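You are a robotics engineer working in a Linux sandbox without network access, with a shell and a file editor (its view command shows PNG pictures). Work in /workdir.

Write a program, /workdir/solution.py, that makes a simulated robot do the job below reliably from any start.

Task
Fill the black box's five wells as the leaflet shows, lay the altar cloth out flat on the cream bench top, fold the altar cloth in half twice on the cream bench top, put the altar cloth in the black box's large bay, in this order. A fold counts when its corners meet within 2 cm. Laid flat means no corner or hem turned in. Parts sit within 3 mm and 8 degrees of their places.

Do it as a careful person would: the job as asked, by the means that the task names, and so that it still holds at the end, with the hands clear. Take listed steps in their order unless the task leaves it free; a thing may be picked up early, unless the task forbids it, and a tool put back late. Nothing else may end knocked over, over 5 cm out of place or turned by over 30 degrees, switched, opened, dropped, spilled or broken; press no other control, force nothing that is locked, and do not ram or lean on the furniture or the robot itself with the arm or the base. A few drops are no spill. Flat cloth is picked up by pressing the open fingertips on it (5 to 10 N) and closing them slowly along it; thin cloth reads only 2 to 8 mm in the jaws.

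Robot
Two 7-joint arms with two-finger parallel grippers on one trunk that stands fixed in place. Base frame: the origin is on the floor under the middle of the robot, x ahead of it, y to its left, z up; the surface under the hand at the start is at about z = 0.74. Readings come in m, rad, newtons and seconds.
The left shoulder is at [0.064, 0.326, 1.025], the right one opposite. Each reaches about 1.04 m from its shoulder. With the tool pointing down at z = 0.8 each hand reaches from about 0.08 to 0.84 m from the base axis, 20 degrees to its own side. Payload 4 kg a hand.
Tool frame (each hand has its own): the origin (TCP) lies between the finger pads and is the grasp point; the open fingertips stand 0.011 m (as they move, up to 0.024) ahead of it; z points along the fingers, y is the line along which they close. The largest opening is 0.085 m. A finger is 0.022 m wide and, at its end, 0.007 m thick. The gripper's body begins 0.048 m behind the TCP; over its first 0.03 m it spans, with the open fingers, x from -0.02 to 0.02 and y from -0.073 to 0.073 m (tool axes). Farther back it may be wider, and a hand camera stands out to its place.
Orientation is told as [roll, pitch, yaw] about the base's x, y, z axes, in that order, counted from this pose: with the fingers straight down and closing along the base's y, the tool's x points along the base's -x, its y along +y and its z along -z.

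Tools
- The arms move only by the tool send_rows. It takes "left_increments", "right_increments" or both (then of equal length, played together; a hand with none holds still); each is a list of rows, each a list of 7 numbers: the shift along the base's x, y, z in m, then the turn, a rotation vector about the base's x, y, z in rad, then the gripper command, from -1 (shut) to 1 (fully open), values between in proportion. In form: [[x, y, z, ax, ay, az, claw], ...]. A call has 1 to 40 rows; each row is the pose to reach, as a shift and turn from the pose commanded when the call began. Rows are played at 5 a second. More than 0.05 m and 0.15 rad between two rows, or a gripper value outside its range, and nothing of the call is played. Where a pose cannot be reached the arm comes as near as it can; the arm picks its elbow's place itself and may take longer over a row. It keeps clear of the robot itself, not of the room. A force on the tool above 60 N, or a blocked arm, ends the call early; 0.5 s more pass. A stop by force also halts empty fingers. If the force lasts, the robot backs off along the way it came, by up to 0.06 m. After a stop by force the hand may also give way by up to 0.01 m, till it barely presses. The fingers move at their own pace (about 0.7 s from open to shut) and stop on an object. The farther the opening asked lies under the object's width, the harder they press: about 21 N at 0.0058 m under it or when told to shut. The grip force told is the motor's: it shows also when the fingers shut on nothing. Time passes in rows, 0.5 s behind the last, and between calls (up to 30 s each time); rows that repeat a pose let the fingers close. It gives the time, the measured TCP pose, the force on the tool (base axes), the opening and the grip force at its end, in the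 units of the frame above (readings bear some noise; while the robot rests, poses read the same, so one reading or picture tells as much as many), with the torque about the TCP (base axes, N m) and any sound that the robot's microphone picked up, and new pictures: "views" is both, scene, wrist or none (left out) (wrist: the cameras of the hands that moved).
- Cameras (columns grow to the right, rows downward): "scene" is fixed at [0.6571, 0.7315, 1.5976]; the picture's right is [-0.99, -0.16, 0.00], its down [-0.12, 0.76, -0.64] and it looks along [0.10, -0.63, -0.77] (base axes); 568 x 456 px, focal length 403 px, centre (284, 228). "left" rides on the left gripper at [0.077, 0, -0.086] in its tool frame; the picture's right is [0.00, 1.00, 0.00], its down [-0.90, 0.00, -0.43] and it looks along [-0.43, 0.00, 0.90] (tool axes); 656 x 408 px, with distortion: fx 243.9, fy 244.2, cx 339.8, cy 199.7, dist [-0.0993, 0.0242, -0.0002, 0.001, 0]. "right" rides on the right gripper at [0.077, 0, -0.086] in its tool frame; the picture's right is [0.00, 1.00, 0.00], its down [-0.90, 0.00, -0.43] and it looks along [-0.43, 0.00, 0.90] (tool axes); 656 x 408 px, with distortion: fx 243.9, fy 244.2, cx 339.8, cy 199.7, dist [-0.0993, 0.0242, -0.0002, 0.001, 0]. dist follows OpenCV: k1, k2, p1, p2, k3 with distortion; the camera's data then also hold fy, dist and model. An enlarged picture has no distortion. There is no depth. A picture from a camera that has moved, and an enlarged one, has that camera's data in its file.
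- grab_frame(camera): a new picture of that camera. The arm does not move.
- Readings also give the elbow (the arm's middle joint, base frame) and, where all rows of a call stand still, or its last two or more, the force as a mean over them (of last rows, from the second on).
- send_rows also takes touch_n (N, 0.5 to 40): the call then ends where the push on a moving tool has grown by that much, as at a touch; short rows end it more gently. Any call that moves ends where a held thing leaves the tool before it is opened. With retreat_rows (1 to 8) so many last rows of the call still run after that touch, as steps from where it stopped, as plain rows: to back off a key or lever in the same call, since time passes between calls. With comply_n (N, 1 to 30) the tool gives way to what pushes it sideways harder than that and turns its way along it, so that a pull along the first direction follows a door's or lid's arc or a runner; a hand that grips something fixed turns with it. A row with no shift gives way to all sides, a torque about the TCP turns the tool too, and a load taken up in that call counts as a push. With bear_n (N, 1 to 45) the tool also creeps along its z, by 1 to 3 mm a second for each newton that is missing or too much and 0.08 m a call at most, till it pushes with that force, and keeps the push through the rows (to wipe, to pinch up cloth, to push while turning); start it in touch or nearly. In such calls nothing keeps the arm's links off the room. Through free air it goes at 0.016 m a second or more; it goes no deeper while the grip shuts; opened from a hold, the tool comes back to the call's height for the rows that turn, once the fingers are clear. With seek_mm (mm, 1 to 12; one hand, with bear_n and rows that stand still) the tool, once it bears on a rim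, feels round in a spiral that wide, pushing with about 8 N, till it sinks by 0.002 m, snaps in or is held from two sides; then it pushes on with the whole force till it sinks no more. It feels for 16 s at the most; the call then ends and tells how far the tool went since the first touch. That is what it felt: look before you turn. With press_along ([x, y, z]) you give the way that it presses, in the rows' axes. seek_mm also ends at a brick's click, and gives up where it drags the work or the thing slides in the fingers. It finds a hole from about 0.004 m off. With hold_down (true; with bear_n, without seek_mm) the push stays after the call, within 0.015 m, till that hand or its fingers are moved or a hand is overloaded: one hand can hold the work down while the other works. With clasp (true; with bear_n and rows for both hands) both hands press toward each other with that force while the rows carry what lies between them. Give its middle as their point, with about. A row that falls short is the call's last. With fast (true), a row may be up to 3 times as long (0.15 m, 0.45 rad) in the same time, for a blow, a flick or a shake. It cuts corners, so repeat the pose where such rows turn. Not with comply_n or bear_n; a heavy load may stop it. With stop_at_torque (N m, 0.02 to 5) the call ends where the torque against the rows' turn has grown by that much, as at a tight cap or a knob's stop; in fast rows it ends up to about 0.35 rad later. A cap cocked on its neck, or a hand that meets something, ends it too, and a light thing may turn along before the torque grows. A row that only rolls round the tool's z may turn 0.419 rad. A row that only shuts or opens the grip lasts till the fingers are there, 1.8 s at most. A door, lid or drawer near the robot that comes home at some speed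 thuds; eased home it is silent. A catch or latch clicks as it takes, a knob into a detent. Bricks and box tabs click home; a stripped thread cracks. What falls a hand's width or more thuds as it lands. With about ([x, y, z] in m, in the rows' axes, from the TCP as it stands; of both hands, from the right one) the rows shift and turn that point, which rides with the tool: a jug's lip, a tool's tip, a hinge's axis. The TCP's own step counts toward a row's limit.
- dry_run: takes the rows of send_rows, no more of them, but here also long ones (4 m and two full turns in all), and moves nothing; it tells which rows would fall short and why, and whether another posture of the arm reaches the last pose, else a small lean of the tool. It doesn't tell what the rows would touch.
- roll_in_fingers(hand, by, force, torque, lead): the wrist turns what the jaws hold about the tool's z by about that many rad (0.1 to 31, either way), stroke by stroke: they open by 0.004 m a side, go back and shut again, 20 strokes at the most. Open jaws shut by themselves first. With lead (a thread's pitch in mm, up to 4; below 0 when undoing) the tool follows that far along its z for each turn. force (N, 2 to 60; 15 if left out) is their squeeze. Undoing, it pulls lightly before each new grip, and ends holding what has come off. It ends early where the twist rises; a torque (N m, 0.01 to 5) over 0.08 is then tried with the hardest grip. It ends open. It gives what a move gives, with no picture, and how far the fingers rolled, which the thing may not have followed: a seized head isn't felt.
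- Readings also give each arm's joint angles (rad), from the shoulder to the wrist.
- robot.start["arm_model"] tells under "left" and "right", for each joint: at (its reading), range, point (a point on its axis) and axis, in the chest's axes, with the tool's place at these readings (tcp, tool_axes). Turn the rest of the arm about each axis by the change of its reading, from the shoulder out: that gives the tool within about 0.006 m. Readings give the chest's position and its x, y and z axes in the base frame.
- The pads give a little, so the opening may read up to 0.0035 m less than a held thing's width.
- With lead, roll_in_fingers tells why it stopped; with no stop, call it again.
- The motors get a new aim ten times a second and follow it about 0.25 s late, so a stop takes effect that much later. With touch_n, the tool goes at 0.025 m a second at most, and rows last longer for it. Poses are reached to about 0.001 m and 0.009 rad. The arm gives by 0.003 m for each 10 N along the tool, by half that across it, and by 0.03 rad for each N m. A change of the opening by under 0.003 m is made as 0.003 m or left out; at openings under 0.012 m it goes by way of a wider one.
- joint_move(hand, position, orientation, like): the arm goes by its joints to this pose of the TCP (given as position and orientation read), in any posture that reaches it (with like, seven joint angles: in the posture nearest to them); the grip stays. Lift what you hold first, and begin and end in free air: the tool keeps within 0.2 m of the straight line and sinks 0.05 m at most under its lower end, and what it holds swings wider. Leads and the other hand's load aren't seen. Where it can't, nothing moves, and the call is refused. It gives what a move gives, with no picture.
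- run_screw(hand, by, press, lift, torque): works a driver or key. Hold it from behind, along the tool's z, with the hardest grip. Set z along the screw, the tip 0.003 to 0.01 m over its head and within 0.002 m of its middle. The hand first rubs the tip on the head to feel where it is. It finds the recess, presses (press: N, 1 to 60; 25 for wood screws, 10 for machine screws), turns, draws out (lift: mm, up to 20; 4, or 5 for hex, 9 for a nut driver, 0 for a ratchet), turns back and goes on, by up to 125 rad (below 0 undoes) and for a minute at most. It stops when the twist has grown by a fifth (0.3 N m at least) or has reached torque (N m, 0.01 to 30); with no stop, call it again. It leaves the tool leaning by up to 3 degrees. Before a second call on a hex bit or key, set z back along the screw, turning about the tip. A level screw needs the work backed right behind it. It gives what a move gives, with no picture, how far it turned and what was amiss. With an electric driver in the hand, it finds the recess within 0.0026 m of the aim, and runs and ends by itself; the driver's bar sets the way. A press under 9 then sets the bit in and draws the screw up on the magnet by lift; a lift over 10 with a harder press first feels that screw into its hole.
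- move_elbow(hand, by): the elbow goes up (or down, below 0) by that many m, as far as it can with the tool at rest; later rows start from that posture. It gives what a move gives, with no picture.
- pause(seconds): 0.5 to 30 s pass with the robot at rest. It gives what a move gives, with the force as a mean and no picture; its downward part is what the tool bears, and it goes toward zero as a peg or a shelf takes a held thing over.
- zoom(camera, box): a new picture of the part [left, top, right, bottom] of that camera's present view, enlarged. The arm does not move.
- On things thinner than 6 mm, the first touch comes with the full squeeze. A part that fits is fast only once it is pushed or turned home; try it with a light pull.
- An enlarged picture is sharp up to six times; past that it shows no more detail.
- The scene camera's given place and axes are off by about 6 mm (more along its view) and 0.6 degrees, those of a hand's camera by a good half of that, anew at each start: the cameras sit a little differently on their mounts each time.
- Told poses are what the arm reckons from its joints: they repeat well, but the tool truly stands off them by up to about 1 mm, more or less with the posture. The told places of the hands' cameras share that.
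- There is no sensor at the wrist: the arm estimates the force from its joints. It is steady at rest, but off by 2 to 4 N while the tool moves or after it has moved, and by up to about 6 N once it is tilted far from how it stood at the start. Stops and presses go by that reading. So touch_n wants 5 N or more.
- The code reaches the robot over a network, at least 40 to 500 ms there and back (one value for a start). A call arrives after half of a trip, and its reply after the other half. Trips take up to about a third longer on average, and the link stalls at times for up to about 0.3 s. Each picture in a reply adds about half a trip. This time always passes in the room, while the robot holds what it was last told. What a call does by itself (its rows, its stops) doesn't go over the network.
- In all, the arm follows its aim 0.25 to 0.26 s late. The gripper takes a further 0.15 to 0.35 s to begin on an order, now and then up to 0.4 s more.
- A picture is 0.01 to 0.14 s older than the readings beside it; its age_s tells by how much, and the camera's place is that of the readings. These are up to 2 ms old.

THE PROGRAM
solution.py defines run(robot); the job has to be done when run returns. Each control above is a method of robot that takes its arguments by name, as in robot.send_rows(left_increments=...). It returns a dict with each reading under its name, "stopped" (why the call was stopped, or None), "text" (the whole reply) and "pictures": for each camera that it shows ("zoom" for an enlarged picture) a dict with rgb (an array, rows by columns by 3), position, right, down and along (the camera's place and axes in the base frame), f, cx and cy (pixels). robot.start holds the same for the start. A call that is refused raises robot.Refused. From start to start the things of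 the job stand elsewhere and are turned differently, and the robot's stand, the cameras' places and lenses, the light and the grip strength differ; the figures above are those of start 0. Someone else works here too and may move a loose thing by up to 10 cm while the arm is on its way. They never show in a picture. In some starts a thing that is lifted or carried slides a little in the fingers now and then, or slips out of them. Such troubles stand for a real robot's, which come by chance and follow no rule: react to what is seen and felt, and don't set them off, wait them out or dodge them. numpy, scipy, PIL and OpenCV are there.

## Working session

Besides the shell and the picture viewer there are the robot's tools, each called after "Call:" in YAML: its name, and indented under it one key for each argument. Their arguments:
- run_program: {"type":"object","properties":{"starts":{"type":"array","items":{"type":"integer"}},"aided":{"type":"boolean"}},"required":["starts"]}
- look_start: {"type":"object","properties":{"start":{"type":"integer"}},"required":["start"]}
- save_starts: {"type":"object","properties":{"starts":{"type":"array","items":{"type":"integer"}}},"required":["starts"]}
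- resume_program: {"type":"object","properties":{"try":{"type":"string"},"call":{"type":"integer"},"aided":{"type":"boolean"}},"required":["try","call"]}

Start 0 reads:
time_s: 0.0
left_position: [0.473, 0.2681, 1.0712]
left_orientation: [0.0, 0.0, 0.0]
left_contact_force: [0.0, 0.0, 0.0]
left_moment: [0.0, 0.0, 0.0]
left_opening: 0.0852
left_finger_force: 0.1
left_joint angles: [2.417, -0.782, 1.419, 1.504, 0.782, 1.724, 2.234]
left_elbow: [0.2861, 0.515, 1.3281]
right_position: [0.5232, -0.1472, 1.0328]
right_orientation: [0.0, 0.0, 0.0]
right_contact_force: [0.0, 0.0, 0.0]
right_moment: [0.0, 0.0, 0.0]
right_opening: 0.0852
right_finger_force: 0.1
right_joint angles: [-0.014, 0.557, -0.691, 1.274, 0.347, 1.429, 2.494]
right_elbow: [0.278, -0.3399, 1.384]
chest position: [0.0001, -0.0002, 1.0249]
chest axes: [[1.0, -0.0004, 0.0], [0.0004, 1.0, 0.0], [0.0, 0.0, 1.0]]
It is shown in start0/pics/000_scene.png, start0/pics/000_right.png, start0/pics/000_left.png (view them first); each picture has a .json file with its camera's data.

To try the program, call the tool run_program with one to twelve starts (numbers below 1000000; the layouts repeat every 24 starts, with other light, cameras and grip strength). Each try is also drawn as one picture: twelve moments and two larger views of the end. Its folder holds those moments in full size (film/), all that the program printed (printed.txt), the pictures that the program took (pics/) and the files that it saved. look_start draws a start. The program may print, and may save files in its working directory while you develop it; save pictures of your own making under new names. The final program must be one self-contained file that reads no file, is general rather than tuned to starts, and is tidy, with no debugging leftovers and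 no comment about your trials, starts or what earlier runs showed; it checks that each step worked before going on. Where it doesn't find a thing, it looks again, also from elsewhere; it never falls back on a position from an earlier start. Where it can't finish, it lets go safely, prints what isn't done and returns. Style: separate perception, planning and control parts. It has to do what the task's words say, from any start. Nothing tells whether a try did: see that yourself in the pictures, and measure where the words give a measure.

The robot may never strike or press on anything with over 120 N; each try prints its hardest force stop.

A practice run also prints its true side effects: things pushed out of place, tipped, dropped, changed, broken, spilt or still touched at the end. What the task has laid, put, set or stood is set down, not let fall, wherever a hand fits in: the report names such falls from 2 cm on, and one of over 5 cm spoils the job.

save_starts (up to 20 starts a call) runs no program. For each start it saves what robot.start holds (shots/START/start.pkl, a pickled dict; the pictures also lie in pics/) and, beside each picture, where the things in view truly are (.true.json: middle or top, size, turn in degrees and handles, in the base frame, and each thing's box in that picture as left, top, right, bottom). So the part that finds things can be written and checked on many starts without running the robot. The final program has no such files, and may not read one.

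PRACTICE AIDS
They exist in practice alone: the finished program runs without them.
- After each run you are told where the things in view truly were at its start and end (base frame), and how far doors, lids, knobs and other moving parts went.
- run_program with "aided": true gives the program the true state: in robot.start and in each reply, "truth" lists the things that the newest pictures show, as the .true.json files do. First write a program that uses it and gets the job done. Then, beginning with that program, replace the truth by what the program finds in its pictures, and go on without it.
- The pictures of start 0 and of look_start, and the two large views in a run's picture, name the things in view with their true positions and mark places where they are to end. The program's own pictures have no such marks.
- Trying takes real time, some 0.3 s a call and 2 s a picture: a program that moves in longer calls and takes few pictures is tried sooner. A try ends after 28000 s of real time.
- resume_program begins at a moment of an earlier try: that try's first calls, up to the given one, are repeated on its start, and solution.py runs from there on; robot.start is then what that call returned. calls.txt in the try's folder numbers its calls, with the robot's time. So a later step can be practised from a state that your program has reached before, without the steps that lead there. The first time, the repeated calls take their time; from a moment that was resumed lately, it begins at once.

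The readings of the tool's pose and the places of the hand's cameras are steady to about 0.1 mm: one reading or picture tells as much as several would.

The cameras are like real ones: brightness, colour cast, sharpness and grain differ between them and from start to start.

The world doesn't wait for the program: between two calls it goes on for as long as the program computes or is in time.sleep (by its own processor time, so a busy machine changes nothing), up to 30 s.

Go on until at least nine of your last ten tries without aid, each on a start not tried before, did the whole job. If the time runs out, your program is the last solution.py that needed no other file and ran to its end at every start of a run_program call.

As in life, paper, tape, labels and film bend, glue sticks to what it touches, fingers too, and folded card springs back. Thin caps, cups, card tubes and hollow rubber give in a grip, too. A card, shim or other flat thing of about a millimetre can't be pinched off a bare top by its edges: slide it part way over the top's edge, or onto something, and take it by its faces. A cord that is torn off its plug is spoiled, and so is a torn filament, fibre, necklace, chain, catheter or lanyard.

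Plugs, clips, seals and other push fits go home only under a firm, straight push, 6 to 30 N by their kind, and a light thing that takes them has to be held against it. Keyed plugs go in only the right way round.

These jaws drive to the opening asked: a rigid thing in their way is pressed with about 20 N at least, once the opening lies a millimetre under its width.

```bash
cd /workdir; ls -laR . | head -50; cat start0/pics/*.json; nproc; free -g; python3 -c "import cv2, numpy, scipy; print(cv2.__version__, numpy.__version__, scipy.__version__)"; python3 --version
```

```text
.:
total 16
drwxr-xr-x  4 agent agent 4096 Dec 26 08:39 .
drwxr-xr-x 22 root  root  4096 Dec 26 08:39 ..
drwxr-xr-x  2 agent agent 4096 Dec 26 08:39 pics
drwxr-xr-x  3 agent agent 4096 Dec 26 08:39 start0

./pics:
total 8
drwxr-xr-x 2 agent agent 4096 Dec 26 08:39 .
drwxr-xr-x 4 agent agent 4096 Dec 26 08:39 ..

./start0:
total 12
drwxr-xr-x 3 agent agent 4096 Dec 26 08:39 .
drwxr-xr-x 4 agent agent 4096 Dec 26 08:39 ..
drwxr-xr-x 2 agent agent 4096 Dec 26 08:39 pics

./start0/pics:
total 1004
drwxr-xr-x 2 agent agent   4096 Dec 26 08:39 .
drwxr-xr-x 3 agent agent   4096 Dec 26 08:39 ..
-rw-r--r-- 1 agent agent    270 Jan  1  1970 000_left.json
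-rw-r--r-- 1 agent agent 325273 Jan  1  1970 000_left.png
-rw-r--r-- 1 agent agent    275 Jan  1  1970 000_right.json
-rw-r--r-- 1 agent agent 299168 Jan  1  1970 000_right.png
-rw-r--r-- 1 agent agent    199 Jan  1  1970 000_scene.json
-rw-r--r-- 1 agent agent 373930 Jan  1  1970 000_scene.png
{"position": [0.3969, 0.2683, 1.1574], "right": [-0.0004, 1.0, 0.0001], "down": [0.9024, 0.0002, 0.431], "along": [0.431, 0.0003, -0.9024], "f": 243.9, "cx": 339.8, "cy": 199.7, "fy": 244.2, "dist": [-0.0993, 0.0242, -0.0002, 0.001, 0], "model": "radial", "age_s": 0.03}{"position": [0.4462, -0.1479, 1.1194], "right": [0.0011, 1.0, 0.0004], "down": [0.9025, -0.0012, 0.4307], "along": [0.4307, -0.0002, -0.9025], "f": 243.9, "cx": 339.8, "cy": 199.7, "fy": 244.2, "dist": [-0.0993, 0.0242, -0.0002, 0.001, 0], "model": "radial", "age_s": 0.015}{"position": [0.6571, 0.7315, 1.5976], "right": [-0.9878, -0.1554, 0.0], "down": [-0.1191, 0.7569, -0.6426], "along": [0.0999, -0.6348, -0.7662], "f": 402.6, "cx": 284.0, "cy": 228.0, "age_s": 0.047}2
               total        used        free      shared  buff/cache   available
Mem:               3           0           3           0           0           3
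Swap:              0           0           0
4.12.0 2.3.5 1.16.1
Python 3.13.15
```

View /workdir/start0/pics/000_scene.png

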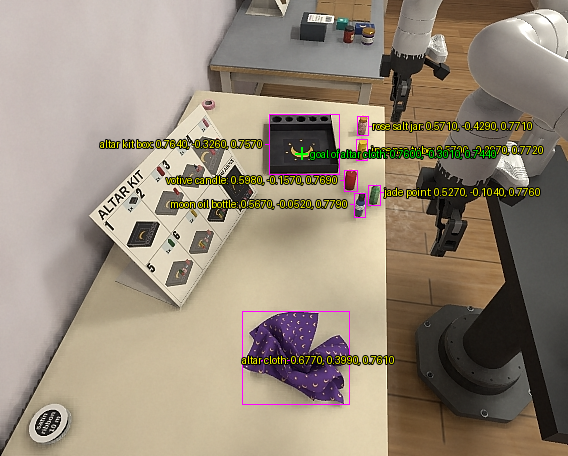

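View /workdir/start0/pics/000_left.png

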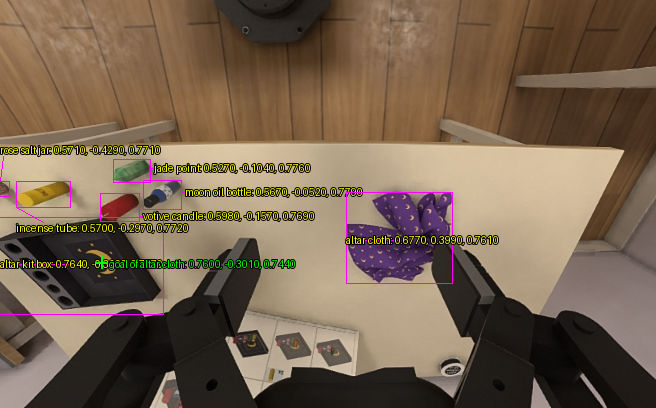

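View /workdir/start0/pics/000_right.png

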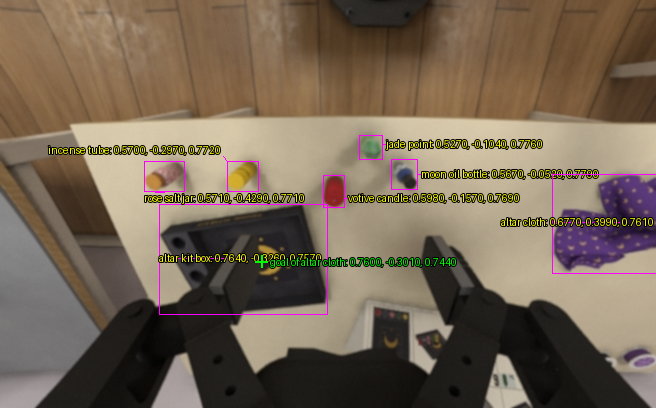

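Call:
save_starts:
  starts: [0,1,2,3,4,5,6,7,8,9,10,11]

```text
shots/0: start.pkl, pics/000_scene.true.json, pics/000_right.true.json, pics/000_left.true.json
shots/1: start.pkl, pics/000_scene.true.json, pics/000_right.true.json, pics/000_left.true.json
shots/2: start.pkl, pics/000_scene.true.json, pics/000_right.true.json, pics/000_left.true.json
shots/3: start.pkl, pics/000_scene.true.json, pics/000_right.true.json, pics/000_left.true.json
shots/4: start.pkl, pics/000_scene.true.json, pics/000_right.true.json, pics/000_left.true.json
shots/5: start.pkl, pics/000_scene.true.json, pics/000_right.true.json, pics/000_left.true.json
shots/6: start.pkl, pics/000_scene.true.json, pics/000_right.true.json, pics/000_left.true.json
shots/7: start.pkl, pics/000_scene.true.json, pics/000_right.true.json, pics/000_left.true.json
shots/8: start.pkl, pics/000_scene.true.json, pics/000_right.true.json, pics/000_left.true.json
shots/9: start.pkl, pics/000_scene.true.json, pics/000_right.true.json, pics/000_left.true.json
shots/10: start.pkl, pics/000_scene.true.json, pics/000_right.true.json, pics/000_left.true.json
shots/11: start.pkl, pics/000_scene.true.json, pics/000_right.true.json, pics/000_left.true.json
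```

```bash
cd /workdir; ls -R shots/0; cat shots/0/pics/000_scene.true.json; echo; python3 -c "
import pickle
s=pickle.load(open('shots/0/start.pkl','rb'))
for k,v in s.items():
    if k=='pictures':
        for c,p in v.items(): print(c,{a:(b.shape if hasattr(b,'shape') and a=='rgb' else b) for a,b in p.items()})
    else: print(k,':',v)
"
```

```text
shots/0:
pics
start.pkl

shots/0/pics:
000_left.json
000_left.png
000_left.true.json
000_right.json
000_right.png
000_right.true.json
000_scene.json
000_scene.png
000_scene.true.json
{"time_s": 0.0, "things": [{"name": "altar kit box", "centre": [0.764, -0.326, 0.757], "size": [0.266, 0.214, 0.034], "yaw": -80.0, "tilt": 0, "foot_top_z": [0.74, 0.774], "box": [269, 114, 339, 174]}, {"name": "votive candle", "centre": [0.598, -0.157, 0.769], "size": [0.032, 0.032, 0.058], "yaw": -80.0, "tilt": 0, "foot_top_z": [0.74, 0.798], "box": [344, 170, 357, 191]}, {"name": "moon oil bottle", "centre": [0.567, -0.052, 0.779], "size": [0.026, 0.026, 0.078], "yaw": -102.0, "tilt": 0, "foot_top_z": [0.74, 0.818], "box": [354, 193, 365, 217]}, {"name": "rose salt jar", "centre": [0.571, -0.429, 0.771], "size": [0.03, 0.03, 0.062], "yaw": -62.0, "tilt": 0, "foot_top_z": [0.74, 0.802], "box": [357, 116, 368, 135]}, {"name": "jade point", "centre": [0.527, -0.104, 0.776], "size": [0.024, 0.028, 0.072], "yaw": -60.0, "tilt": 0, "foot_top_z": [0.74, 0.812], "box": [368, 185, 380, 205]}, {"name": "incense tube", "centre": [0.57, -0.297, 0.772], "size": [0.026, 0.026, 0.065], "yaw": -113.0, "tilt": 0, "foot_top_z": [0.74, 0.805], "box": [356, 139, 367, 160]}, {"name": "altar cloth", "centre": [0.677, 0.399, 0.761], "corners": [[0.596, 0.325, 0.741], [0.775, 0.323, 0.741], [0.799, 0.43, 0.741], [0.578, 0.473, 0.742]], "top_z": 0.812, "own_corners":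 [[0.578, 0.473, 0.742], [0.596, 0.325, 0.741], [0.648, 0.278, 0.741], [0.799, 0.43, 0.741]], "lies_open": 0.33, "box": [242, 311, 349, 404]}, {"name": "cream bench top", "top": [0.85, 0.1, 0.74], "size": [0.7, 1.38], "yaw": 180.0}, {"name": "black box's large bay", "top": [0.76, -0.301, 0.744], "size": [0.204, 0.204], "yaw": -170.0}]}
stopped : None
text : time_s: 0.0
left_position: [0.473, 0.2681, 1.0712]
left_orientation: [0.0, 0.0, 0.0]
left_contact_force: [0.0, 0.0, 0.0]
left_moment: [0.0, 0.0, 0.0]
left_opening: 0.0852
left_finger_force: 0.1
left_joint angles: [2.417, -0.782, 1.419, 1.504, 0.782, 1.724, 2.234]
left_elbow: [0.2861, 0.515, 1.3281]
right_position: [0.5232, -0.1472, 1.0328]
right_orientation: [0.0, 0.0, 0.0]
right_contact_force: [0.0, 0.0, 0.0]
right_moment: [0.0, 0.0, 0.0]
right_opening: 0.0852
right_finger_force: 0.1
right_joint angles: [-0.014, 0.557, -0.691, 1.274, 0.347, 1.429, 2.494]
right_elbow: [0.278, -0.3399, 1.384]
chest position: [0.0001, -0.0002, 1.0249]
chest axes: [[1.0, -0.0004, 0.0], [0.0004, 1.0, 0.0], [0.0, 0.0, 1.0]]
time_s : 0.0
left_position : [0.473, 0.2681, 1.0712]
left_orientation : [0.0, 0.0, 0.0]
left_contact_force : [0.0, 0.0, 0.0]
left_moment : [0.0, 0.0, 0.0]
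left_opening : 0.0852
left_finger_force : 0.1
left_joint angles : [2.417, -0.782, 1.419, 1.504, 0.782, 1.724, 2.234]
left_elbow : [0.2861, 0.515, 1.3281]
right_position : [0.5232, -0.1472, 1.0328]
right_orientation : [0.0, 0.0, 0.0]
right_contact_force : [0.0, 0.0, 0.0]
right_moment : [0.0, 0.0, 0.0]
right_opening : 0.0852
right_finger_force : 0.1
right_joint angles : [-0.014, 0.557, -0.691, 1.274, 0.347, 1.429, 2.494]
right_elbow : [0.278, -0.3399, 1.384]
chest position : [0.0001, -0.0002, 1.0249]
chest axes : [[1.0, -0.0004, 0.0], [0.0004, 1.0, 0.0], [0.0, 0.0, 1.0]]
scene {'position': array([0.6571, 0.7315, 1.5976]), 'right': array([-0.9878, -0.1554,  0.    ]), 'down': array([-0.1191,  0.7569, -0.6426]), 'along': array([ 0.0999, -0.6348, -0.7662]), 'f': 402.6, 'cx': 284.0, 'cy': 228.0, 'age_s': 0.047, 'rgb': (456, 568, 3)}
right {'position': array([ 0.4462, -0.1479,  1.1194]), 'right': array([1.1e-03, 1.0e+00, 4.0e-04]), 'down': array([ 0.9025, -0.0012,  0.4307]), 'along': array([ 4.307e-01, -2.000e-04, -9.025e-01]), 'f': 243.9, 'cx': 339.8, 'cy': 199.7, 'fy': 244.2, 'dist': array([-0.0993,  0.0242, -0.0002,  0.001 ,  0.    ]), 'model': 'radial', 'age_s': 0.015, 'rgb': (408, 656, 3)}
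left {'position': array([0.3969, 0.2683, 1.1574]), 'right': array([-4.e-04,  1.e+00,  1.e-04]), 'down': array([9.024e-01, 2.000e-04, 4.310e-01]), 'along': array([ 4.310e-01,  3.000e-04, -9.024e-01]), 'f': 243.9, 'cx': 339.8, 'cy': 199.7, 'fy': 244.2, 'dist': array([-0.0993,  0.0242, -0.0002,  0.001 ,  0.    ]), 'model': 'radial', 'age_s': 0.03, 'rgb': (408, 656, 3)}
arm_model : {'left': {'at': [2.41693, -0.78121, 1.41843, 1.50395, 0.78226, 1.72526, 2.23332], 'range': [[-3.05433, 3.05433], [-2.19911, 2.19911], [-3.05433, 3.05433], [0.03491, 2.53073], [-3.05433, 3.05433], [-2.04204, 2.04204], [-3.05433, 3.05433]], 'point': [[0.06, 0.33, -0.1284], [0.0636, 0.326, 0.0], [0.1787, 0.4194, 0.1494], [0.2856, 0.5154, 0.3032], [0.4085, 0.3509, 0.3398], [0.4728, 0.2683, 0.3561], [0.4728, 0.2682, 0.1886]], 'axis': [[0.0, 0.0, -1.0], [0.6629, -0.7487, 0.0], [0.5272, 0.4668, 0.7101], [0.6261, 0.3516, -0.696], [0.6085, -0.7785, 0.1541], [0.7878, 0.6159, 0.0007], [0.0007, 0.0002, -1.0]], 'slides': [False, False, False, False, False, False, False], 'tcp': [0.4729, 0.2682, 0.0466], 'tool_axes': [[-1.0, -0.0011, -0.0007], [-0.0011, 1.0, 0.0002], [0.0007, 0.0002, -1.0]]}, 'right': {'at': [-0.01466, 0.55606, -0.69045, 1.27374, 0.34645, 1.4296, 2.49338], 'range': [[-3.05433, 3.05433], [-2.19911, 2.19911], [-3.05433, 3.05433], [0.03491, 2.53073], [-3.05433, 3.05433], [-2.04204, 2.04204], [-3.05433, 3.05433]], 'point': [[0.06, -0.33, -0.1284], [0.0599, -0.3354, 0.0], [0.1709, -0.3434, 0.1787], [0.2786, -0.34, 0.3595], [0.4397, -0.2105, 0.3323], [0.5232, -0.1471, 0.3175], [0.5232, -0.1469, 0.15]], 'axis': [[0.0, 0.0, 1.0], [0.0146, 0.9999, 0.0], [-0.5279, 0.0077, -0.8493], [-0.5296, 0.7788, 0.3362], [-0.7894, -0.5976, 0.1406], [-0.6035, 0.7973, 0.0], [-0.0002, -0.0002, 1.0]], 'slides': [False, False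, False, False, False, False, False], 'tcp': [0.5232, -0.1469, 0.008], 'tool_axes': [[-1.0, 0.0003, -0.0002], [0.0003, 1.0, 0.0002], [0.0002, 0.0002, -1.0]]}}
```

Call:
save_starts:
  starts: [12,13,14,15,16,17,18,19,20,21,22,23]

```text
shots/12: start.pkl, pics/000_scene.true.json, pics/000_right.true.json, pics/000_left.true.json
shots/13: start.pkl, pics/000_scene.true.json, pics/000_right.true.json, pics/000_left.true.json
shots/14: start.pkl, pics/000_scene.true.json, pics/000_right.true.json, pics/000_left.true.json
shots/15: start.pkl, pics/000_scene.true.json, pics/000_right.true.json, pics/000_left.true.json
shots/16: start.pkl, pics/000_scene.true.json, pics/000_right.true.json, pics/000_left.true.json
shots/17: start.pkl, pics/000_scene.true.json, pics/000_right.true.json, pics/000_left.true.json
shots/18: start.pkl, pics/000_scene.true.json, pics/000_right.true.json, pics/000_left.true.json
shots/19: start.pkl, pics/000_scene.true.json, pics/000_right.true.json, pics/000_left.true.json
shots/20: start.pkl, pics/000_scene.true.json, pics/000_right.true.json, pics/000_left.true.json
shots/21: start.pkl, pics/000_scene.true.json, pics/000_right.true.json, pics/000_left.true.json
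shots/22: start.pkl, pics/000_scene.true.json, pics/000_right.true.json, pics/000_left.true.json
shots/23: start.pkl, pics/000_scene.true.json, pics/000_right.true.json, pics/000_left.true.json
```

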